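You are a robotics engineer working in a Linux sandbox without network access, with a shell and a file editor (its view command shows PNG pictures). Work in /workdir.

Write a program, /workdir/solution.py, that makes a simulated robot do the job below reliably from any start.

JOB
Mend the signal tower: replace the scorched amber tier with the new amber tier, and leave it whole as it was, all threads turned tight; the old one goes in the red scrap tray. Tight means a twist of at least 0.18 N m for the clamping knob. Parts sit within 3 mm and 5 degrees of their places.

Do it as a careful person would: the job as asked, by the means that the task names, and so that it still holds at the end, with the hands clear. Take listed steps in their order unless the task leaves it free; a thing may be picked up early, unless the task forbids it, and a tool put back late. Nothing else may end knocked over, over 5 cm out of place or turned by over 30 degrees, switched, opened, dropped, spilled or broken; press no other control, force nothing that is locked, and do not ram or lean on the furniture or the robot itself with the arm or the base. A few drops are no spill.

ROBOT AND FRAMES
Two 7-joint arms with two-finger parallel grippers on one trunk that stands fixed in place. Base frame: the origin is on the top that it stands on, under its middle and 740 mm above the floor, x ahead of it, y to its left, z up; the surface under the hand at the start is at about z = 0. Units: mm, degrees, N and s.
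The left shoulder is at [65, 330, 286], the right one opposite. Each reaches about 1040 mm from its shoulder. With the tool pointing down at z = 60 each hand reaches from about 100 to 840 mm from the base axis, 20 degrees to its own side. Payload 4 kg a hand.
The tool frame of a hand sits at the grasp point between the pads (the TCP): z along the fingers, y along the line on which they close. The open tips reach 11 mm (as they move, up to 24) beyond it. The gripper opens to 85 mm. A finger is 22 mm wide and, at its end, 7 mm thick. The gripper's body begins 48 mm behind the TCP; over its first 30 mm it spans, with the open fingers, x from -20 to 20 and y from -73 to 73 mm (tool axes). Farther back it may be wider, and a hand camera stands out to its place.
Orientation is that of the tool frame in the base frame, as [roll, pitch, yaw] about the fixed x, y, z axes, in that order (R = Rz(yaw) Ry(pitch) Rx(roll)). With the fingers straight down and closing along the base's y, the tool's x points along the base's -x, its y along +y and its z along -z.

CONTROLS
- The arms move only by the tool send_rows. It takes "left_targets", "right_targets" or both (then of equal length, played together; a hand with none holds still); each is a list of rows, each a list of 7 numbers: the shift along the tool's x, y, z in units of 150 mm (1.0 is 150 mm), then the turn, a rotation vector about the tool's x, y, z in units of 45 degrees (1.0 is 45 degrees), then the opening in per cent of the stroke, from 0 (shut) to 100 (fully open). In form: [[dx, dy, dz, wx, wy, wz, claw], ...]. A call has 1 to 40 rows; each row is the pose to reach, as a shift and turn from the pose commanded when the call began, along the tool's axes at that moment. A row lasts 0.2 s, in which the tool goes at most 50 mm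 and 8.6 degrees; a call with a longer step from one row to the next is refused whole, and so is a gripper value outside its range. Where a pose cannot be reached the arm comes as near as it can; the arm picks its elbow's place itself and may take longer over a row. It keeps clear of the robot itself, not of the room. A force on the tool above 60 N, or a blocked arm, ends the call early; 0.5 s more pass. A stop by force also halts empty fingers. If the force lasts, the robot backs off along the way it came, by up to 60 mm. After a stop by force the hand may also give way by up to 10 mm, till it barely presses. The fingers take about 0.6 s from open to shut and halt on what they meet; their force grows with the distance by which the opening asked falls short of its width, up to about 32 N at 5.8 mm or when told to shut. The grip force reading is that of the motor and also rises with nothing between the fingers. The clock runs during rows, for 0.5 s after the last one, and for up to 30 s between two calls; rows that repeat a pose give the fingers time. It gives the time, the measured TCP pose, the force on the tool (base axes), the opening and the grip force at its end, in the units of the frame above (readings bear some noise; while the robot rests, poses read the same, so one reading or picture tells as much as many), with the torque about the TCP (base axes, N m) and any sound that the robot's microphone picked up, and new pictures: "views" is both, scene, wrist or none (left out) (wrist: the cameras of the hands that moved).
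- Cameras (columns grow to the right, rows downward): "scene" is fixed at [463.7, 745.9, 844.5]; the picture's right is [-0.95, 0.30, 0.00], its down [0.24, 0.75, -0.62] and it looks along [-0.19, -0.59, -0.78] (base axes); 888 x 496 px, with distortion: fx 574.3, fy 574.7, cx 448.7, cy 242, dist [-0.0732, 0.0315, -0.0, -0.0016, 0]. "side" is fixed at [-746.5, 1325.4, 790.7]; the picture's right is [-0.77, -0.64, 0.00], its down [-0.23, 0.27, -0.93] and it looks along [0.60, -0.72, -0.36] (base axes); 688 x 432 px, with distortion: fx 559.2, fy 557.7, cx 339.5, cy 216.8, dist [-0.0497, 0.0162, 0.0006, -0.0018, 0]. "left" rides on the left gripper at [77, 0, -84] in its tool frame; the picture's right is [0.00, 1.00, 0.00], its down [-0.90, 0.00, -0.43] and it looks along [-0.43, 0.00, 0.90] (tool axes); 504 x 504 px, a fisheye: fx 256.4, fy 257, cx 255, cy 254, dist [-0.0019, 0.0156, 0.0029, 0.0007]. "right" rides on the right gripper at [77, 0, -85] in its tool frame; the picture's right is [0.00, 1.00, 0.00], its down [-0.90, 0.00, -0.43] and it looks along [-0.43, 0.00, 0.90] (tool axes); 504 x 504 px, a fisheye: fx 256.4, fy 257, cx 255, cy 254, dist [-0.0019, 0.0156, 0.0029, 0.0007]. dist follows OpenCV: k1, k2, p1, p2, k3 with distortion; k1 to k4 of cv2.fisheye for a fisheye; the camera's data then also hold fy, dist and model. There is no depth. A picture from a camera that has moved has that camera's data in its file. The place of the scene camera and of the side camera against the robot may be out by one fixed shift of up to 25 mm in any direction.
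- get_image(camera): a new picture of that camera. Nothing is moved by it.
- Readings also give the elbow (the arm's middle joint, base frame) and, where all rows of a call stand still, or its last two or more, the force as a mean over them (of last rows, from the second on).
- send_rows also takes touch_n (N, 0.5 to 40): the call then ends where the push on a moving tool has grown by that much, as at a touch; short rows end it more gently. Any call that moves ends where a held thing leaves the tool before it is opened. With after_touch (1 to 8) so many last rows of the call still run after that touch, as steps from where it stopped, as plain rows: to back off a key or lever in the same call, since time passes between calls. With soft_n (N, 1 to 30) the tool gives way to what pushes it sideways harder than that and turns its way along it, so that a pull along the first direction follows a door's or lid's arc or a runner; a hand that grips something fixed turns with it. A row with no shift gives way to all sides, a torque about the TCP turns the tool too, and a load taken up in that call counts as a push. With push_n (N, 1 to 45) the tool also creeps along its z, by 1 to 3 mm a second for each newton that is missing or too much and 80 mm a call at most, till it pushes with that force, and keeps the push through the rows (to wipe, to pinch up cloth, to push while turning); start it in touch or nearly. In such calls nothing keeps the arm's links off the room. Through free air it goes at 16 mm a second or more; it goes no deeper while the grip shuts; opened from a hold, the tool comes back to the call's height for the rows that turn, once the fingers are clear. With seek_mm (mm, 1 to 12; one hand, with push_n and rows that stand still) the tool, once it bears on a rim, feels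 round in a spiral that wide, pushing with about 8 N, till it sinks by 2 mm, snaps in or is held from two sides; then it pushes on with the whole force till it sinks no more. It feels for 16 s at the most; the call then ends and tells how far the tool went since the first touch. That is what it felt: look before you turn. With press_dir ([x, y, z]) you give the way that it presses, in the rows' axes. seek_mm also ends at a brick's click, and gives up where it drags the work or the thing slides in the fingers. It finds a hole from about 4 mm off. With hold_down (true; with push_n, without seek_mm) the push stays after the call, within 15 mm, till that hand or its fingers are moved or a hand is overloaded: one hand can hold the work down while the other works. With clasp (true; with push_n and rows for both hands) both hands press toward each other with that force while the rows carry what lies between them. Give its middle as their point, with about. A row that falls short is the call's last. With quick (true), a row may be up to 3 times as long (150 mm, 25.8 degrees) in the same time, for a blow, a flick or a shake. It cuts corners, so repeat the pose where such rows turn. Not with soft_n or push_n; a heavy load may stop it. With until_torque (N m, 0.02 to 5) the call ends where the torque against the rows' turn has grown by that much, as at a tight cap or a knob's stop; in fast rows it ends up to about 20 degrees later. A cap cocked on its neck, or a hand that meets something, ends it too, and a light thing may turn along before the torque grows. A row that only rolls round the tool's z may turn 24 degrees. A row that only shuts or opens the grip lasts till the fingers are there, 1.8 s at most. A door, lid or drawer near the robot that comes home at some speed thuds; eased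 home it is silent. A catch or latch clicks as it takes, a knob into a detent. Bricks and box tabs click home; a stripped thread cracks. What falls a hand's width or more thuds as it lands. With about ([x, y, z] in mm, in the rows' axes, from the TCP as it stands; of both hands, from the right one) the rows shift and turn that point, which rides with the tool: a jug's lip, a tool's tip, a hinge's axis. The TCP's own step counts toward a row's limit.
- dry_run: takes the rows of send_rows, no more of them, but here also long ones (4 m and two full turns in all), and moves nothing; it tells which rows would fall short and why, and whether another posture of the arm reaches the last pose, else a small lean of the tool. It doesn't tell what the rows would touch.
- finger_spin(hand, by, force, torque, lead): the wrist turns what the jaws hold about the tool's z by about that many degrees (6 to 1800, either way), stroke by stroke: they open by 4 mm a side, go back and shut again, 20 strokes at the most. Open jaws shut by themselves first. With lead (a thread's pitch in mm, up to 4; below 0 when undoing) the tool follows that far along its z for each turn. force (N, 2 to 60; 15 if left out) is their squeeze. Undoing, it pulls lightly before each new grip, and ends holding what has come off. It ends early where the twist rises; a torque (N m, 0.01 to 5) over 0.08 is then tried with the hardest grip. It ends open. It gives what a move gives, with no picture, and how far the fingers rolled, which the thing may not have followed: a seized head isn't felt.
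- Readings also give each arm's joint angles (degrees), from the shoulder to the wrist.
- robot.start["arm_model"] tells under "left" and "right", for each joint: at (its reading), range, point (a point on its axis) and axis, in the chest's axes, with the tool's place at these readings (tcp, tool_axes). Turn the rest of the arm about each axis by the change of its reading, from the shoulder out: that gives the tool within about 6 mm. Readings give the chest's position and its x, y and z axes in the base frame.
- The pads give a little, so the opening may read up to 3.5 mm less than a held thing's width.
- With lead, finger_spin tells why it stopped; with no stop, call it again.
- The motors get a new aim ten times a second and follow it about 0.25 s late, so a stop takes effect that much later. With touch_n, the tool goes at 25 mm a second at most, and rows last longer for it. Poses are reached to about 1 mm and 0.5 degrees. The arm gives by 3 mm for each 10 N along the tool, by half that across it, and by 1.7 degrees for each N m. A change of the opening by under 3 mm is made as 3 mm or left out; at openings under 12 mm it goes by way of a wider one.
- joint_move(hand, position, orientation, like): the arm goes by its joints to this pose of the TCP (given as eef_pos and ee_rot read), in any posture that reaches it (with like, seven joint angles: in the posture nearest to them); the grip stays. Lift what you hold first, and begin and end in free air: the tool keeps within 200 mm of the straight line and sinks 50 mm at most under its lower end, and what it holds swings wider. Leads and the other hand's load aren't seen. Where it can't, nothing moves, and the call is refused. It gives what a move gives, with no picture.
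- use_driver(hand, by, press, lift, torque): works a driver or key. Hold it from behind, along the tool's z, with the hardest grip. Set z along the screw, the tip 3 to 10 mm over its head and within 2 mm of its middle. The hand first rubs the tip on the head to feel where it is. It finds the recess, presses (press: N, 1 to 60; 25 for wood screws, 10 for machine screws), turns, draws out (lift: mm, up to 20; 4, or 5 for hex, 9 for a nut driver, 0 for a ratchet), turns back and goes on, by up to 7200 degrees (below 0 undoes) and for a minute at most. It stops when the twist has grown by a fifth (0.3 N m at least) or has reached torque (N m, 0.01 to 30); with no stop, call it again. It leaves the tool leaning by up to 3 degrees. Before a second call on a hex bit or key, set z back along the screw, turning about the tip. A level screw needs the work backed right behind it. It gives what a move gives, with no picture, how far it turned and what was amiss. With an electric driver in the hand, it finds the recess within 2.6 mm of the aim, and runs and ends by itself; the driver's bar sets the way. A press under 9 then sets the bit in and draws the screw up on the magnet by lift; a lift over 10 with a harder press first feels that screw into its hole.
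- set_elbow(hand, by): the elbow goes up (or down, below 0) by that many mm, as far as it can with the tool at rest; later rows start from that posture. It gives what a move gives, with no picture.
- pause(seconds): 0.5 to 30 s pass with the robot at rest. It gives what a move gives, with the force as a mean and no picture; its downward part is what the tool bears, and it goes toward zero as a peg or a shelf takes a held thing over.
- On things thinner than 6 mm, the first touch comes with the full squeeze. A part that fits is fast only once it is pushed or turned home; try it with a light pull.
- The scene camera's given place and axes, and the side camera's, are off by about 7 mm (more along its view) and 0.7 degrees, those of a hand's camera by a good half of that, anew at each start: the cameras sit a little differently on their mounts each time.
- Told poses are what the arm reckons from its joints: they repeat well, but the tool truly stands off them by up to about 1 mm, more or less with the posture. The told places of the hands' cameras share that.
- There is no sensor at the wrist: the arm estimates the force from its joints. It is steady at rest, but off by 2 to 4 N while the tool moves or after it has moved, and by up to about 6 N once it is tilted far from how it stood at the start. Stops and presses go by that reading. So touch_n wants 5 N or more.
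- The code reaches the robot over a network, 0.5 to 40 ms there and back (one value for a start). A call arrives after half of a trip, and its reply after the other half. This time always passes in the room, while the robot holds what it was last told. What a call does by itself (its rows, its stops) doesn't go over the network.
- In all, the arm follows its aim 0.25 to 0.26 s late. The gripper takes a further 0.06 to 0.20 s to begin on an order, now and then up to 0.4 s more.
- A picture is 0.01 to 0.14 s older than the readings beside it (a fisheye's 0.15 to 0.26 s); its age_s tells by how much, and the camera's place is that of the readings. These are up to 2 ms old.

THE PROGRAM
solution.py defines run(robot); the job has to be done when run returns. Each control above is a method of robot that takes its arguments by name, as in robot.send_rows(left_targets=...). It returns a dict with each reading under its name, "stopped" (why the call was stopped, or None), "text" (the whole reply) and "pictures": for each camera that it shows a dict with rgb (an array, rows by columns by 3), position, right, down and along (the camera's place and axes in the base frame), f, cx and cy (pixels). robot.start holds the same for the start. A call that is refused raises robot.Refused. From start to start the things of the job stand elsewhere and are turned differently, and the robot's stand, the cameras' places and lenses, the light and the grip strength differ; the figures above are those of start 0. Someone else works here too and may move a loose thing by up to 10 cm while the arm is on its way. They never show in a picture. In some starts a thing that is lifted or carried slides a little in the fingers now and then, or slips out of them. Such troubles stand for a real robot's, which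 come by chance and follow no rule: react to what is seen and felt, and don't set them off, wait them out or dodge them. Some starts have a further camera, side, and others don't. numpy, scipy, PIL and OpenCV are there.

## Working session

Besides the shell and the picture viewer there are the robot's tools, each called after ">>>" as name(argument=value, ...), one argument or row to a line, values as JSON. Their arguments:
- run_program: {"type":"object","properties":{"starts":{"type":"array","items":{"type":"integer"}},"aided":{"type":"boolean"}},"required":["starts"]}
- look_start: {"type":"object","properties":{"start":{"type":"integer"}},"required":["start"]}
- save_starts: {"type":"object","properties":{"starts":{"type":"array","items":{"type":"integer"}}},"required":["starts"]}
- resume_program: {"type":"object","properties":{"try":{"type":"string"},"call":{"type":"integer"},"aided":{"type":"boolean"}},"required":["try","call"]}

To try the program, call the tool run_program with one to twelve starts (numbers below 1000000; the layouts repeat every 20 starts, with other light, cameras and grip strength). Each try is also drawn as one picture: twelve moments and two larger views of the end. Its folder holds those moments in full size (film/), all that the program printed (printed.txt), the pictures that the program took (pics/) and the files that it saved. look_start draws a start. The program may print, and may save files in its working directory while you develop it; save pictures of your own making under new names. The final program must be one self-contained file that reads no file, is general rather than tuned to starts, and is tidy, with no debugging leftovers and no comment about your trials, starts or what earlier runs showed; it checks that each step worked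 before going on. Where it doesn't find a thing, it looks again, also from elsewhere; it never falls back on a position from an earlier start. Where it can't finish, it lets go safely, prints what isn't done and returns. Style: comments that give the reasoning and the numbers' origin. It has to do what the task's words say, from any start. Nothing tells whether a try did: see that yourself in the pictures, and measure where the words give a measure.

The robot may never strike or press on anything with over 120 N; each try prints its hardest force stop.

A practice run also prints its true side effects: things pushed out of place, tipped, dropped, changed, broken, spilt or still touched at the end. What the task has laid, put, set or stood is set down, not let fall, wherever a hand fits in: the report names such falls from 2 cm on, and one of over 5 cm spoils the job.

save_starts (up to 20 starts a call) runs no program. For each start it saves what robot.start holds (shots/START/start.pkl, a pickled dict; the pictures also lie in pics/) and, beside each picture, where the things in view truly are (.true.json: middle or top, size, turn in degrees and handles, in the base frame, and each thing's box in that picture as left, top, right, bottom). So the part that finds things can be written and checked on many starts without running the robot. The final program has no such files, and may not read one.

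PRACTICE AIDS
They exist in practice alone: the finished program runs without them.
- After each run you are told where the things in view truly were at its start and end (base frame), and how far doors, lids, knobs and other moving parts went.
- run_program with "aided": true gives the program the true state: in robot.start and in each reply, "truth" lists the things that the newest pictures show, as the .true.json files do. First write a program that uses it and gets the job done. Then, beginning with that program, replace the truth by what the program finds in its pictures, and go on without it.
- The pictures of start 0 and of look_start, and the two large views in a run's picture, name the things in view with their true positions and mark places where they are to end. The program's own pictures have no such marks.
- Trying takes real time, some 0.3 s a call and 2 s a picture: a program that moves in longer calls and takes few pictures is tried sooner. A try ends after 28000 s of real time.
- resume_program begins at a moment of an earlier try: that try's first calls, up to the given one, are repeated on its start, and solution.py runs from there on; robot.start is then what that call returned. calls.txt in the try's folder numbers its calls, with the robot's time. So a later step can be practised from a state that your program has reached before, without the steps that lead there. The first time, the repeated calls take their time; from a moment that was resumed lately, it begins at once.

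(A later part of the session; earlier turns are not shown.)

```bash
cd /workdir && sed -n 420,760p sol.py
```

```text
                 *Rotation.from_matrix(axes.T @ attitude(*pose[3:])).as_rotvec(degrees=True) / 45,
                 100 * self.opening / 85] for pose in poses]
        return {self.side + '_targets': np.array(rows).tolist()}

    def go(self, place, yaw=None, lean=None, step=40, **options):
        """Move in a straight line. Tells whether a touch_n ended the move."""
        goal = np.r_[place, self.yaw if yaw is None else yaw, self.lean if lean is None else lean]
        while True:
            poses = self.path([goal], step)
            stretch = poses[:22]    # less than half a turn
            self.yaw, self.lean = stretch[-1][3:]
            stopped = self.note(self.robot.send_rows(**self.rows(stretch), **options))
            if stopped and 'touch_n' in options:
                return True
            miss = self.pose() - stretch[-1]
            if stopped or np.linalg.norm(miss[:3]) > 6 or np.linalg.norm(miss[3:]) > 3:
                self.yaw, self.lean = self.pose()[3:]
                raise Trouble(stopped) if stopped else OutOfReach('the arm fell short')
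            if len(stretch) == len(poses):
                return False

    def rise(self, z=CARRY):
        """Go straight up, and lift the elbow, which each roll of the hand swings aside."""
        if self.place[2] < z - 3:
            self.go(at(self.place, z), step=25)
            self.note(self.robot.set_elbow(hand=self.side, by=300))

    def route(self, place, yaw, lean):
        """Goals that lead up, and across to over a place. Wide turns are made upright,
        as the elbow cannot fold enough for a hand that leans toward the shoulder."""
        start = np.r_[at(self.place, max(CARRY, self.place[2])), self.yaw, self.lean]
        end = np.r_[at(place, max(CARRY, place[2])), yaw, lean]
        if abs(yaw - self.yaw) > 60 and (lean or self.lean):
            return [start, np.r_[start[:4], 0], np.r_[end[:4], 0], end]
        return [start, end]

    def travel(self, place, yaw, lean):
        """Go over everything on the table to a place at carrying height or above."""
        self.rise()
        for goal in self.route(place, yaw, lean)[1:]:
            self.go(goal[:3], *goal[3:])

    def reaches(self, place, yaw, lean):
        """Whether the arm can travel to over this pose and go down to it."""
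        poses = self.path(self.route(place, yaw, lean) + [np.r_[place, yaw, lean]], 90)
        return 'every row is in reach' in self.robot.dry_run(**self.rows(poses))['text']

    def grip(self, opening):
        self.opening = opening
        self.note(self.robot.send_rows(**{self.side + '_targets': [[0] * 6 + [100 * opening / 85]]}))

    def release(self):
        self.load = None
        self.grip(min(self.width + 20, 85))

    def is_held_fast(self):
        """Pull gently upward. The arm's own give takes up 5 mm, and the stop comes late."""
        return self.go(self.place + 14 * UP, step=2.5, touch_n=14)

    def spin(self, **options):
        """finger_spin, after which the last joint tells how the wrist is wound."""
        stopped = self.note(self.robot.finger_spin(hand=self.side, **options))
        self.yaw = bearing(self.place) - 180 - self.reply[self.side + '_joint angles'][6]
        self.yaw, self.opening = self.pose()[3], self.width
        return stopped

    def straighten(self, place):
        """Go high over a place by the joints, into the posture with the elbow
        straight up and the wrist wound for HOME_YAW. The lean stays, and with
        it a held part stays upright."""
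        self.rise(HIGH)
        place = at(place, HIGH)
        wrist = place + WRIST * UP - SHOULDER
        span = np.linalg.norm(wrist)
        elbow = np.degrees(np.arccos((span ** 2 - UPPER_ARM ** 2 - FOREARM ** 2) / (2 * UPPER_ARM * FOREARM)))
        shoulder = np.degrees(np.arccos(wrist[2] / span) - np.arccos(
            (span ** 2 + UPPER_ARM ** 2 - FOREARM ** 2) / (2 * UPPER_ARM * span)))
        like = [-bearing(place), shoulder, 0, elbow, 0, 180 - shoulder - elbow, bearing(place) - 180 - HOME_YAW]
        reply = self.robot.joint_move(hand=self.side, position=place.tolist(),
                                      orientation=[180, -self.lean, HOME_YAW + 180], like=np.array(like).tolist())
        self.yaw = HOME_YAW
        self.note(reply)


def hand_spheres(opening):
    """Balls (x, y, z, radius in the tool frame) that cover the hand: fingertips,
    finger links, gripper body, wrist, and the camera with its bracket."""
    balls = [(0, side * (opening / 2 + out), z, radius) for side in (-1, 1)
             for out, z, radius in ((5, 8, 12), (5, -8, 12), (12, -28, 15))]
    balls += [(0, y, -65, 21) for y in (-53, -26, 0, 26, 53)]
    balls += [(0, 0, z, 46) for z in range(-115, -320, -40)]
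    return np.array(balls + [(85, 0, -100, 28), (65, 25, -165, 28), (65, -25, -165, 28)])


# ---------------------------------------------------------------- the job

class Job:
    def __init__(self, robot):
        self.robot = robot
        self.hand = Hand(robot, 'left')
        # The knob is spun about the tool's own axis, so the hand has to be upright.
        self.knob = Part('clamping knob', KNOB, 'black', seat=160, hold=27, leeway=2)
        self.buzzer = Part('buzzer', BUZZER, 'grey', seat=144, hold=22.5)
        self.red = Part('red tier', TIER, 'red', seat=108, hold=27)
        # Over the amber tier's seat the rod stands too high for the gripper's
        # body, so those tiers are gripped with the hand leaning out of its way.
        # At 42 degrees the camera then looks straight down on them.
        self.old = Part('scorched amber tier', TIER, 'amber', seat=72, hold=25, lean=42, leeway=15)
        self.new = Part('new amber tier', TIER, 'amber', seat=72, hold=25, lean=42, leeway=15)
        self.parts = [self.knob, self.buzzer, self.red, self.old, self.new]
        self.mount = np.zeros(6)    # how the hand camera truly sits against its told pose
        self.sightings = []         # of the tower's top, to work out the mount and the rod's place
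        self.rod = None
        self.tray = None
        self.bare = np.zeros(CELLS.shape[:2], bool)
        self.blocked = []           # place, yaw and lean of grips on which the hand met something
        self.held_at = None         # the held part's foot, in the tool's frame
        self.tight = False

    # ------------------------------------------------------------ looking

    def look(self):
        # Pictures are up to 0.26 s old, so the arm has to have settled.
        self.hand.note(self.robot.pause(seconds=0.5))
        return View(self.robot.get_image(camera='left')['pictures']['left'], self.hand, self.mount)

    def look_from(self, place, yaw=HOME_YAW, lean=0.0):
        self.hand.travel(place, yaw, lean)
        return self.look()

    def lookouts(self):
        for place in LOOKOUTS:
            if self.hand.reaches(at(place, HIGH), HOME_YAW, 0):
                yield self.look_from(at(place, HIGH))

    def find_tower(self):
        """Find the knob on the buzzer at the same place in two views. The
        leaflet's drawings of them lie at other heights, so they part between views."""
        views, found = [], []
        feet = around(at((350, 250), self.knob.seat), 250, 350, 0, 3)
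        for view in self.lookouts():
            views.append(view)
            scores = (view.likeness(KNOB, feet)
                      + view.likeness(BUZZER, feet + (self.buzzer.seat - self.knob.seat) * UP))
            fresh = []
            for _ in range(6):
                best = scores.argmax()
                if view.has_colour(self.knob, feet[best]):
                    fresh.append((scores[best], feet[best]))
                scores[apart(feet, feet[best]) < 20] = -2
            pairs = [(a + b, *(p + q) / 2) for a, p in found for b, q in fresh if apart(p, q) < 12]
            if pairs and max(pairs)[0] > 2 * (KNOB.least_likeness + BUZZER.least_likeness):
                self.rod = at(max(pairs)[1:], 0)
                return views
            found += fresh
        raise Unfinished('the tower was not found')

    def calibrate(self, view, part, foot):
        """Add a sighting of a seated part, and solve for the camera's mount and
        the rod's place so that all sightings meet at the parts' known heights."""
        top = foot + part.shape.height * UP
        self.sightings.append((view.told_eye, view.told_axes, (top - view.eye) @ view.axes,
                               part.seat + part.shape.height))

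        def misfits(x):
            errors = [x[:3] / 5, x[3:6] / 0.6]      # how far such a camera's mount tends to be off
            for eye, axes, local, height in self.sightings:
                error = x[:3] + turn(x[3:6]) @ local - (at(x[6:], height) - eye) @ axes
                distance, ray = np.linalg.norm(local), unit(local)
                along = error @ ray
                # Bearings are as good as the arm's readings; range comes from size and is worse.
                errors += [(error - along * ray) / (0.3 + 0.002 * distance), [along / (distance / 110) ** 2]]
            return np.concatenate(errors)

        x = least_squares(misfits, np.r_[self.mount, self.rod[:2]], loss='soft_l1', f_scale=2).x
        self.mount, self.rod = x[:6], at(x[6:], 0)
        view.set_mount(self.mount)

    def survey(self):
        """Find tower, tray and new tier, calibrate the camera and map the bare table."""
        views = self.find_tower()
        # Views from three sides fix the camera's offset across the tool, and
        # the two shifted ones give the parallax for its offset along the view.
        for shift, yaw in ((0, -90), (80, -180), (-80, -180), (0, -270), (0, -200)):
            view = self.look_from(at(self.rod + [0, shift, 0], CARRY), yaw)
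            foot = view.match(self.knob, around(at(self.rod, self.knob.seat), 16, 16, 16, 2), ANY_WAY)
            if foot is not None:
                self.calibrate(view, self.knob, foot)
            views.append(view)
        if len(self.sightings) < 3:
            raise Unfinished('the knob was not seen well enough to grip it')
        for part in (self.knob, self.buzzer, self.red, self.old):
            part.foot = at(self.rod, part.seat)

        for view in views:
            view.set_mount(self.mount)
            self.map_table(view)
        more = self.lookouts()
        while self.tray is None or self.new.foot is None:
            view = views.pop() if views else next(more, None)
            if view is None:
                raise Unfinished('the new tier was not found' if self.tray else 'the scrap tray was not found')
            self.map_table(view)
            self.tray = self.tray or Tray.seen_in(view)
            if self.new.foot is None:
                self.new.foot = self.on_table(view, self.new, self.rod, 450)
        # They stand on bare table; heights() puts them in wherever they are.
        self.bare |= (apart(CELLS, self.new.foot) < 65) | (self.tray.outside(CELLS) < 35)

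    def map_table(self, view):
        """The largest stretch without edges in a view is bare table."""
        rough, seen = view.sample(view.rough, CELLS)
        smooth = (seen & (rough < 0.02)).astype(np.uint8)
        labels = cv2.connectedComponents(smooth, connectivity=4)[1]
        near = labels[(labels > 0) & (apart(CELLS, self.rod) < 250)]
        if len(near):
            self.bare |= labels == np.bincount(near).argmax()
        self.bare |= apart(CELLS, self.rod) < PLATE_RADIUS + 15

    def clutter(self):
        """For each cell, how deep it lies in what is not known to be bare table."""
        return CELL * cv2.distanceTransform((~self.bare).astype(np.uint8), cv2.DIST_L2, 3)

    def loose(self, besides=None):
        """The parts that are known to stand off the tower."""
        return [part for part in self.parts if part is not besides and part is not self.hand.load
                and part.foot is not None and not self.is_on_rod(part)]

    def is_on_rod(self, part):
        return apart(part.foot, self.rod) < 10

    def on_rod(self, view, part):
        """The part's foot if it is the top of the tower; a knob may stand 6 mm up its thread."""
        play = 3 * (part is self.knob)
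        return view.match(part, around(at(self.rod, part.seat + play), 3, 3, play, 1), ANY_WAY)

    def stack_top(self):
        """Height of what stands round the rod; the tiers under the amber one stay on."""
        return max([self.old.seat] + [part.seat + part.shape.height for part in self.parts
                                      if part.foot is not None and self.is_on_rod(part)])

    def in_view(self, view, part, feet):
        """At which of these feet the part would show, from not too far aside. The
        tower, the load and the other parts hide the table, and their bores look like a knob."""
        screens = [(at(self.rod, z), 32) for z in np.arange(18, self.stack_top(), 18)]
        screens += [(other.foot + other.shape.height / 2 * UP, other.shape.radius + 4)
                    for other in self.loose(besides=part)]
        if self.hand.load:
            screens.append((view.tool - 10 * UP, self.hand.load.shape.radius + 10))
        middles = feet + part.shape.height / 2 * UP
        rays = unit(middles - view.eye)
        clear = view.shows(middles, view.pixels(middles)) & (rays[..., 2] < -0.6)
        for middle, radius in screens:
            clear &= np.linalg.norm(np.cross(rays, middle - view.eye), axis=-1) > radius
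        return clear

    def on_table(self, view, part, middle, reach):
        """The part's foot if it stands within reach of that place."""
        feet = around(at(middle, 0), reach, reach, 0, 3 if reach > 20 else 1.5)
        cell = np.rint((feet - CELLS[0, 0])[:, :2] / CELL).astype(int)
        cell = np.clip(cell, 0, np.array(self.bare.shape) - 1)
        # Deep in the clutter lies the leaflet, with its drawings of the parts.
        feet = feet[(self.clutter()[cell[:, 0], cell[:, 1]] < 40) & (apart(feet, middle) <= reach)
                    & (apart(feet, self.rod) > 45) & self.in_view(view, part, feet)]
        if self.tray:
            feet[self.tray.outside(feet) < 0, 2] = TRAY_FLOOR
        return view.match(part, feet, LEVEL)

    def take_stock(self, view):
        """Follow whatever has been moved; what this view hides is taken to be where it was."""
        self.tray = Tray.seen_in(view) or self.tray
        for part in self.loose():
            if self.in_view(view, part, part.foot):
                foot = self.on_table(view, part, part.foot, 120)
                part.foot = part.foot if foot is None else foot

    def find(self, part):
        """See where the part is now: first where it should be, then from elsewhere."""
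        def views():
            if self.is_on_rod(part):
                yield self.look_from(at(self.rod, CARRY), HOME_YAW, part.lean), 450
            else:
                yield self.look_from(at(part.foot, CARRY), *self.plan_grip(part, part.foot)), 130
            for yaw in (HOME_YAW, HOME_YAW - 150):
                yield self.look_from(at(self.rod, CARRY + 40), yaw), 450
            for view in self.lookouts():
                yield view, 450

        self.hand.rise()
        self.hand.opening = 85
        for view, reach in views():
            self.tray = Tray.seen_in(view) or self.tray
            foot = self.on_rod(view, part) if apart(view.tool, self.rod) < 20 else None
            if foot is None:
                foot = self.on_table(view, part, part.foot, reach)
            elif part is not self.knob:
                self.calibrate(view, part, foot)
            if foot is not None:
                part.foot = foot
                return
        raise Unfinished(f'the {part.name} was not found standing anywhere')

    def in_hand(self, view=None):
        """The held part's foot and its tilt: it can slide between the pads and
        turn about the line on which they close."""
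        view, part = view or self.look(), self.hand.load
        hinge = view.tool_axes[:, 1]
        last = view.tool + view.tool_axes @ self.held_at
        feet = last + around(np.zeros(3), 12, 1.5, 18, 1.5) @ [np.cross(hinge, UP), hinge, UP]
        # Shadow and the fingers can leave its range in doubt; then the least slide wins.
        scores = view.likeness(part.shape, feet) - 0.005 * np.linalg.norm(feet - last, axis=1)
        foot, tilt, _ = view.fit(part.shape, feet[scores.argmax()], ANY_WAY, hinge)
        self.held_at = (foot - view.tool) @ view.tool_axes
        return foot, tilt

    # ------------------------------------------------------------ planning

    def heights(self, besides):
        """How high things stand on each cell. Unknown things are taken to rise
        steeply from their edges: the leaflet leans back, and cables are thin."""
        heights = np.minimum(3 * self.clutter(), 300)
        heights[apart(CELLS, self.rod) < PLATE_RADIUS] = 10
        heights[apart(CELLS, self.rod) < 36] = self.stack_top()
        heights[apart(CELLS, self.rod) < 8] = max(self.stack_top(), ROD_TIP)
        heights[np.abs(self.tray.outside(CELLS) + TRAY_WALL / 2) < TRAY_WALL] = TRAY_RIM
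        for part in self.loose(besides):
            heights[apart(CELLS, part.foot) < part.shape.radius + 2] = part.foot[2] + part.shape.height
        return heights

    def plan_grip(self, part, foot, leans=None):
        """The yaw and lean that keep the hand clearest of everything round a
        part at this foot. A lean that does not suit the tower costs a second
        grip, so it is used only where the proper one is hemmed in or out of reach."""
        place = foot + part.hold * UP
        heights = self.heights(part)
        near = (heights > 0) & (apart(CELLS, place) < 330)
        cells, heights = CELLS[near], heights[near]
        balls = hand_spheres(2 * part.shape.radius + 20)
        leans = leans or (part.lean, 0.0 if part.lean else 30.0)

        def merit(grip):
```

```bash
cd /workdir && sed -n 760,1100p sol.py
```

```text
        def merit(grip):
            middles = place + balls[:, :3] @ attitude(*grip).T
            gaps = np.hypot(apart(middles[:, None], cells), np.maximum(middles[:, 2:] - heights, 0))
            clearance = min((gaps - balls[:, 3:]).min(), 20)
            failed = sum(apart(place, other) < 20 and np.abs(np.subtract(grip, pose)).max() < 25
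                         for other, pose in self.blocked)
            return (clearance + 3 * min(clearance, 0) - 50 * failed
                    - 25 * (grip[1] != leans[0]) - abs(grip[0] - HOME_YAW) / 30)

        # The last joint's range allows most of one turn, counted from the arm's bearing.
        grips = [(yaw, lean) for yaw in range(-450, 90, 10) for lean in leans
                 if -345 < yaw - bearing(place) < -5]
        for grip in sorted(grips, key=merit, reverse=True):
            if self.hand.reaches(place, *grip):
                return grip
        raise OutOfReach('no grip is in reach')

    def room(self, besides):
        """For each cell, the distance to the nearest thing on the table."""
        free = (self.heights(besides) == 0) & (self.tray.outside(CELLS) > 0)
        return CELL * cv2.distanceTransform(free.astype(np.uint8), cv2.DIST_L2, 3)

    def free_spot(self, part):
        """A spot near the tower with room for the open hand (75 mm to each side)."""
        room, span = self.room(part), apart(CELLS, SHOULDER)
        merit = np.minimum(room, 75) - 0.15 * apart(CELLS, self.rod) + 0.1 * np.minimum(span, 350)
        # An upright hand gets down to the table only from 290 mm off the shoulder.
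        merit[(room < 40) | (span < 300) | (span > 600)] = -np.inf
        if merit.max() == -np.inf:
            raise Unfinished('there is no room to put the parts down')
        return CELLS.reshape(-1, 3)[merit.argmax()].copy()

    # ------------------------------------------------------------ handling

    def take(self, part):
        """Grip the part where it was found and lift it to carrying height."""
        self.hand.opening = 2 * part.shape.radius + 20
        if self.is_on_rod(part):
            self.reach_tower(part)
        else:
            self.reach_table(part)
        threaded = part is self.knob and self.is_on_rod(part)
        # A knob that stands high may only be resting on the rod's tip.
        free = (not threaded or part.foot[2] > part.seat + 4) and self.lift(part)
        if threaded and not free:
            self.unscrew()
            free = self.lift(part)
        if not free:
            raise Trouble('it does not come away')
        self.hand.rise()

    def lift(self, part):
        """Grip the part, and tell whether it comes away."""
        hand = self.hand
        hand.load, self.held_at = part, -part.hold * UP @ hand.axes
        hand.grip(0)
        if hand.width > 2 * part.shape.radius + 3:
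            hand.release()
            raise Trouble('the fingers met something else')
        if hand.is_held_fast():
            hand.release()
        return hand.load is part

    def reach_tower(self, part):
        hand = self.hand
        height = part.seat + part.hold
        hand.travel(at(self.rod, CARRY), HOME_YAW - 110 * (part is self.knob), part.lean)
        hand.go(at(self.rod, min(height + 40, CARRY)), step=25)
        if hand.go(at(self.rod, height), step=5, touch_n=10):
            raise Trouble('the fingers met something on the way down')
        view = self.look()
        foot = self.on_rod(view, part)
        if foot is not None and (part is not self.knob or foot[2] < part.seat + 3):
            self.calibrate(view, part, foot)
        hand.go(at(self.rod, height))

    def reach_table(self, part):
        """Close in on a loose part, looking at each stage whether it is still there."""
        hand = self.hand
        yaw, lean = self.plan_grip(part, part.foot)
        hold = max(part.hold, 25) if lean else part.hold    # a leaning fingertip dips lower
        hand.travel(at(part.foot, CARRY), yaw, lean)
        for above, slack in ((60, 10), (0, 4)):
            for _ in range(4):
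                options = dict(step=25) if above else dict(step=5, touch_n=10)
                if hand.go(part.foot + (hold + above) * UP, **options):
                    self.blocked.append((part.foot, (yaw, lean)))
                    raise Trouble('the fingers met something on the way down')
                foot = self.on_table(self.look(), part, part.foot, 18)
                if foot is None:
                    raise Trouble('it is no longer where it was')
                moved, part.foot = apart(foot, part.foot), foot
                if moved > slack:
                    raise Trouble('it has moved')
                if moved < 1.5:
                    break

    def unscrew(self):
        # The thread has a 1 mm pitch and about six turns; one call makes two.
        self.tight = False
        for _ in range(8):
            stopped = self.hand.spin(by=-1800, force=25, torque=0.6, lead=-1)
            # It ends shut only on what has come off; after any other stop, a pull will tell.
            if stopped or self.hand.width < 2 * KNOB.radius + 4:
                return
        raise Unfinished('the knob does not come off its thread')

    def bring(self, aim, within, view=None):
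        """Bring the held part's foot that near to a place in free air, and lean
        the hand against any tilt beyond the few degrees that right themselves."""
        hand = self.hand
        for _ in range(4):
            foot, tilt = self.in_hand(view)
            lean = hand.lean - tilt * (abs(tilt) > 3.5)
            if apart(foot, aim) < within and abs(foot[2] - aim[2]) < 3 and lean == hand.lean:
                return
            hand.go(aim - attitude(hand.yaw, lean) @ self.held_at, lean=lean, step=25)
            view = None

    def lower(self, level):
        """Lower the held part until it bears on something, and give its foot then."""
        hand = self.hand
        foot = hand.place + hand.axes @ self.held_at
        # 10 mm too far, as the arm gives before the push is felt.
        if not hand.go(hand.place + (level - 10 - foot[2]) * UP, step=5, touch_n=8):
            raise Trouble('it did not come to bear on anything')
        foot = hand.place + hand.axes @ self.held_at
        # Stopped early, it has either met something or slid down in the fingers.
        return foot if foot[2] < level + 3 else self.in_hand()[0]

    def set_down(self, spot):
        """Stand the held part on a spot, letting go only once it bears on the surface."""
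        hand, part = self.hand, self.hand.load
        part.foot = spot
        hand.travel(at(spot, CARRY), *self.plan_grip(part, spot, [hand.lean]))
        view = self.look()
        self.take_stock(view)
        if any(apart(other.foot, spot) < other.shape.radius + 45 for other in self.loose()):
            raise Trouble('something has been put on its spot')
        # Go fast only to a height that clears any part, and the tray's rim.
        self.bring(at(spot, 55), 5, view)
        foot = self.lower(spot[2])
        if foot[2] > spot[2] + 5:
            raise Trouble('something is under it')
        part.foot = at(foot, spot[2])
        hand.release()

    def park(self, part):
        self.set_down(self.free_spot(part))

    def scrap(self, part):
        self.take_stock(self.look_from(at(self.rod, CARRY), HOME_YAW, self.hand.lean))
        self.set_down(at(self.tray.middle, TRAY_FLOOR))

    def aims(self):
        """Bring the held part's bore 10 mm over the rod's tip, again and again. A
        bore finds the rod from 2 mm off, so further tries feel round it by that much."""
        hand, part = self.hand, self.hand.load
        part.foot = at(self.rod, part.seat)
        hand.travel(at(self.rod, CARRY), HOME_YAW, hand.lean)
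        for offset in [np.zeros(3)] * 2 + list(2 * ring(5)):
            self.bring(at(self.rod + offset, ROD_TIP + 10), 0.6)
            if abs(hand.lean - part.lean) > part.leeway:
                return
            height = hand.place[2]
            yield
            hand.go(at(hand.place, height), step=10)

    def stack(self, part):
        for _ in self.aims():
            foot = self.lower(part.seat)
            if part.seat + 3 < foot[2] < ROD_TIP - 3:   # on the rod, so it only stuck on the way
                foot = self.lower(part.seat)
            if foot[2] < part.seat + 3:
                return self.hand.release()
        self.park(part)     # for a fresh grip

    def start_thread(self, knob):
        """Before the jaws open for a stroke, the thread has to hold the knob:
        turn it in under a light push, and try it with a pull."""
        hand = self.hand
        for _ in self.aims():
            self.lower(ROD_TIP - 1)
            hand.go(hand.place, HOME_YAW - 220, push_n=5)
            if hand.is_held_fast():
                return True
            hand.go(hand.place, HOME_YAW)
        return False

    def screw_on(self, knob):
        hand = self.hand
        if not self.start_thread(knob):
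            return self.park(knob)      # for a fresh grip
        hand.go(hand.place - 1 * UP)
        hand.load = None
        turned = 0
        for _ in range(6):
            stopped = hand.spin(by=1800, force=20, torque=TIGHT, lead=1)
            turned += hand.reply['fingers rolled']
            if stopped:
                # Over five turns are left; a twist that comes much sooner is a crossed thread.
                self.tight = 'twist' in stopped and turned > 4 * 360
                break
        hand.release()

    # ------------------------------------------------------------ the steps

    def is_parked(self, part):
        return not self.is_on_rod(part) and self.tray.outside(part.foot) > 0

    def is_scrapped(self, part):
        return self.tray.outside(part.foot) < -part.shape.radius

    def is_seated(self, part):
        return self.is_on_rod(part) and part.foot[2] < part.seat + 5

    def is_tight(self, knob):
        return self.tight and self.is_seated(knob)

    def move(self, part, put, arrived):
        """Take the part and put it, until it is seen to have arrived."""
        for attempt in range(TRIES + 1):
            try:
                if not self.hand.load:
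                    self.find(part)
                    if arrived(part):
                        return
                if attempt < TRIES:
                    if not self.hand.load:
                        self.take(part)
                    put(part)
            except (Trouble, self.robot.Refused) as trouble:
                print(f'{part.name}: {trouble}')
                self.recover(isinstance(trouble, (OutOfReach, self.robot.Refused)))
        raise Unfinished(f'the {part.name} did not get to its place')

    def recover(self, straighten):
        hand = self.hand
        try:
            # Shut fingers may be on the rod, or on a part that is caught on it.
            if hand.opening == 0 and (not hand.load or hand.is_held_fast()):
                hand.release()
            hand.rise()
            if straighten:
                hand.straighten(self.rod)
        except (Trouble, self.robot.Refused) as trouble:
            print(f'on the way up: {trouble}')

    def prepare(self):
        """Take the right hand out of the left one's way, and go to look."""
        right = Hand(self.robot, 'right')
        right.go((420, -200, 460), -30)
        right.go((330, -520, 450), -70)
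        self.hand.note(right.reply)
        self.hand.straighten(LOOKOUTS[0])
        self.survey()

    def withdraw(self):
        """Set down what is still held, and take the hand up and clear."""
        for _ in range(3):
            try:
                if self.hand.load:
                    self.park(self.hand.load)
                return self.hand.rise(HIGH - 50)
            except (Trouble, Unfinished, self.robot.Refused) as trouble:
                print(f'while withdrawing: {trouble}')
                self.recover(True)


def run(robot):
    job = Job(robot)
    steps = [('take the knob off', job.knob, job.park, job.is_parked),
             ('take the buzzer off', job.buzzer, job.park, job.is_parked),
             ('take the red tier off', job.red, job.park, job.is_parked),
             ('put the scorched tier into the tray', job.old, job.scrap, job.is_scrapped),
             ('put the new amber tier on', job.new, job.stack, job.is_seated),
             ('put the red tier back', job.red, job.stack, job.is_seated),
             ('put the buzzer back', job.buzzer, job.stack, job.is_seated),
             ('screw the knob tight', job.knob, job.screw_on, job.is_tight)]
    try:
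        job.prepare()
        while steps:
            job.move(*steps[0][1:])
            steps.pop(0)
        print('The tower is mended, and the scorched tier is in the tray.')
    except (Unfinished, Trouble, robot.Refused) as reason:
        print(f'Stopped: {reason}. Not done: ' + '; '.join(step[0] for step in steps) + '.')
    job.withdraw()
```

```bash
cd /workdir && cat dev.py inj.py; ls; ls runs 2>/dev/null
```

```text
# ======================= dev hooks =======================
import pickle, builtins, time, traceback
LOG = open('log.txt', 'w')
def print(*a): builtins.print(*a, file=LOG, flush=True)
np.set_printoptions(precision=1, suppress=True, linewidth=200)
TR = {}; ST = dict(n=0, job=None)
TN = {'new amber tier': 'amber tier'}
def tf(part):
    t = TR.get(TN.get(part.name, part.name))
    if not t: return None, None
    return np.array([*t['centre'][:2], t['centre'][2] - t['size'][2] / 2]), t['tilt']
def cmp(part, foot):
    f, tilt = tf(part)
    if f is None: return f'{foot}'
    return f'{foot} err {None if foot is None else foot - f}' + (f' TILT {tilt}' if tilt > 1 else '') + (f' true {f}' if foot is None else '')
def wrap(cls, name, after=None, before=None):
    old = getattr(cls, name)
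    def new(self, *a, **k):
        if before: before(self, *a, **k)
        r = old(self, *a, **k)
        if after: after(self, r, *a, **k)
        return r
    setattr(cls, name, new)
def now(j): return f"[{j.hand.reply['time']:.0f}s #{ST['n']}]"
def _look(j, v):
    ST['n'] += 1; r = ST['img']
    for t in r.get('truth') or []: TR[t['name']] = t
    import inspect
    tag = [f.function for f in inspect.stack()[2:8] if f.function not in ('look_from', 'in_hand', 'new', 'bring')][0]
    pickle.dump((r['pictures']['left'], r.get('truth'), j.hand.place, j.hand.axes, j.hand.width, j.mount, j.hand.load and j.hand.load.name), open(f"{ST['n']:03d}_{tag}.pkl", 'wb'))
wrap(Job, 'look', _look)
wrap(Job, 'find_tower', lambda j, r: print(now(j), 'tower', j.rod, len(r)))
wrap(Job, 'calibrate', lambda j, r, v, p, f: print('   cal', p.name[:6], cmp(p, f), 'mount', np.round(j.mount, 2).tolist(), 'rod', j.rod[:2]))
def _survey(j, r):
    print(now(j), 'survey tray', j.tray.middle, j.tray.angle, 'new', cmp(j.new, j.new.foot))
    cv2.imwrite('map.png', cv2.resize(np.clip(255 - 3 * j.heights(None) - 40 * (j.heights(None) > 0), 0, 255).astype(np.uint8)[::-1, ::-1], None, fx=2, fy=2, interpolation=0))
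wrap(Job, 'survey', _survey)
wrap(Job, 'find', lambda j, r, p: print(now(j), 'found', p.name, cmp(p, p.foot)))
wrap(Job, 'plan_grip', lambda j, r, p, f, *a: print('   plan', p.name[:6], f, r))
wrap(Job, 'in_hand', lambda j, r, *a: print('   hand', now(j), cmp(j.hand.load, r[0]), 'rel', r[0] - j.hand.place, f'tilt {r[1]:.1f} lean {j.hand.lean:.0f}', 'w', j.hand.width))
wrap(Job, 'take', lambda j, r, p: print(now(j), 'took', p.name, j.hand.width, j.hand.reply['left_joint angles']))
wrap(Job, 'take_stock', lambda j, r, v: print('   stock', j.tray.middle[:2], [(p.name[:6], cmp(p, p.foot)) for p in j.loose() if tf(p)[0] is not None and apart(tf(p)[0], p.foot) > 3]))
wrap(Hand, 'spin', lambda h, r, **k: print('   spin', h.reply['time'], h.place, h.width, h.reply.get('fingers rolled'), r, h.yaw))
def _go(h, r, place, *a, **k):
    if r or 'push_n' in k: print('   go', k, 'to', place, 'at', h.place, 'F', h.reply['left_contact_force'], 'T', h.reply['left_torque'], (h.reply['stopped'] or '')[:50])
wrap(Hand, 'go', _go)
def _note(h, reply):
    if h.load and reply[h.side + '_gripper_width'] < 2 * h.load.shape.radius - 10: print('   LOST', h.load.name, 'from', h.place, 'at', reply['left_eef_pos'], reply['left_gripper_width'], reply['left_contact_force'], reply['text'][-300:].replace('\n', ' '))
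wrap(Hand, 'note', before=_note)
class Proxy:
    def __init__(s, robot): s._r = robot
    def __getattr__(s, k): return getattr(s._r, k)
    def get_image(s, **k):
        ST['img'] = s._r.get_image(**k); return ST['img']
_run = run
def run(robot):
    for t in robot.start.get('truth') or []: TR[t['name']] = t
    t0 = time.process_time()
    try: _run(Proxy(robot))
    except Exception: print(traceback.format_exc()); builtins.print('CRASH')
    print('cpu', time.process_time() - t0)
    L = open('log.txt').read().split('\n')
    builtins.print('\n'.join(l[:150] for l in L if l and not l.startswith((' ', '[', 'cpu')))[-600:])

# ======================= fault injection (dev only) =======================
import os, re
def drop(j):
    print('INJECT drop', j.hand.load.name, j.hand.place)
    j.robot.send_rows(left_targets=[[0] * 6 + [min(100, 100 * (j.hand.width + 8) / 85)]] * 4)
    j.hand.grip(0)
PLANS = {
 30002: {('drop', 'knob', 0): 'lift', ('spot', 'new', 0): (-6, 91)},
 30010: {('drop', 'red', 0): 'lift', ('drop', 'old', 0): 'lift', ('drop', 'knob', 1): 'end'},
 30011: {('drop', 'knob', 0): 'top', ('spot', 'new', 0): (-75, -30)},
 30006: {('spot', 'new', 0): (80, 10)},
}
PLAN = {}
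CNT = {}
def key(j, p): return [k for k in ('knob', 'buzzer', 'red', 'old', 'new') if getattr(j, k) is p][0]
_take = Job.take
def take(j, p):
    k = key(j, p); n = CNT[k] = CNT.get(k, -1) + 1
    t = PLAN.get(('tilt', k, n), 0); ST['drop'] = PLAN.get(('drop', k, n)); ST['job'] = j
    ST['aim'] = PLAN.get(('aim', k, 0), 0)
    p.lean += t
    try: _take(j, p)
    finally: p.lean -= t
    if t: print('INJECT tilt', k, t); j.hand.go(j.hand.place, lean=p.lean)
    if ('spot', k, n) in PLAN:
        print('INJECT spot'); j.set_down(j.rod + [*PLAN['spot', k, n], 0]); raise Trouble('injected')
    if ST['drop'] == 'top': ST['drop'] = None; drop(j)
Job.take = take
_rise = Hand.rise
def rise(h, z=CARRY):
    if h.load and ST.get('drop') == 'lift':
        ST['drop'] = None; h.go(h.place + 18 * UP); drop(ST['job'])
    _rise(h, z)
Hand.rise = rise
_travel = Hand.travel
def travel(h, place, yaw, lean):
    if h.load and ST.get('drop') == 'mid':
        ST['drop'] = None; h.go((h.place + place) / 2); drop(ST['job'])
    _travel(h, place, yaw, lean)
    if h.load and ST.get('drop') == 'end':
        ST['drop'] = None; drop(ST['job'])
Hand.travel = travel
_bring = Job.bring
def bring(j, aim, within, view=None):
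    if within < 1 and ST.get('aim'):
        print('INJECT aim', ST['aim']); aim = aim + [ST['aim'], 0, 0]; ST['aim'] = 0; PLAN.pop(('aim', key(j, j.hand.load), 0))
    _bring(j, aim, within, view)
Job.bring = bring
_run2 = run
def run(robot):
    PLAN.update(PLANS.get(int(re.findall(r'start(\d+)', os.getcwd())[0]), {}))
    _run2(robot)
a.py
dev.py
ds.py
dv.py
e1.py
ex.py
inj.py
keys.py
lib0.py
m1.py
m2.py
m3.py
m4.py
m5.py
m6.py
m7.py
mont.py
mot1.py
pics
runs
shots
sol.py
sol_v1.py
solution.py
start0
t1.py
t2.py
v
vis1.py
002_start0
003_start0
004_start0
005_start0
006_start1
006_start2
006_start3
006_start4
007_start1
007_start12
007_start18
007_start2
007_start3
007_start6
008_start10016
008_start1005
008_start11017
008_start12019
008_start2007
008_start3008
008_start4009
008_start5010
008_start6011
008_start7013
008_start8014
008_start9015
009_start10016
009_start1005
009_start3008
009_start9015
010_start1005
010_start3008
011_start10016
011_start11017
011_start12019
011_start20000
011_start20101
011_start20202
011_start20303
011_start20404
011_start4009
011_start6011
011_start8014
011_start9015
013_start30000
013_start30001
013_start30002
013_start30003
013_start30004
013_start30005
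013_start30006
013_start30007
013_start30008
013_start30009
013_start30010
013_start30011
014_start30002
014_start30006
014_start30010
014_start30011
014_start31012
014_start31013
014_start31014
014_start31015
014_start31016
014_start31017
014_start31018
014_start31019
015_start31019
```

```bash
cd /workdir && cat sol.py dev.py inj.py > solution.py && python3 -c "import solution"; rm -f log.txt
```

```text
(no output)
```

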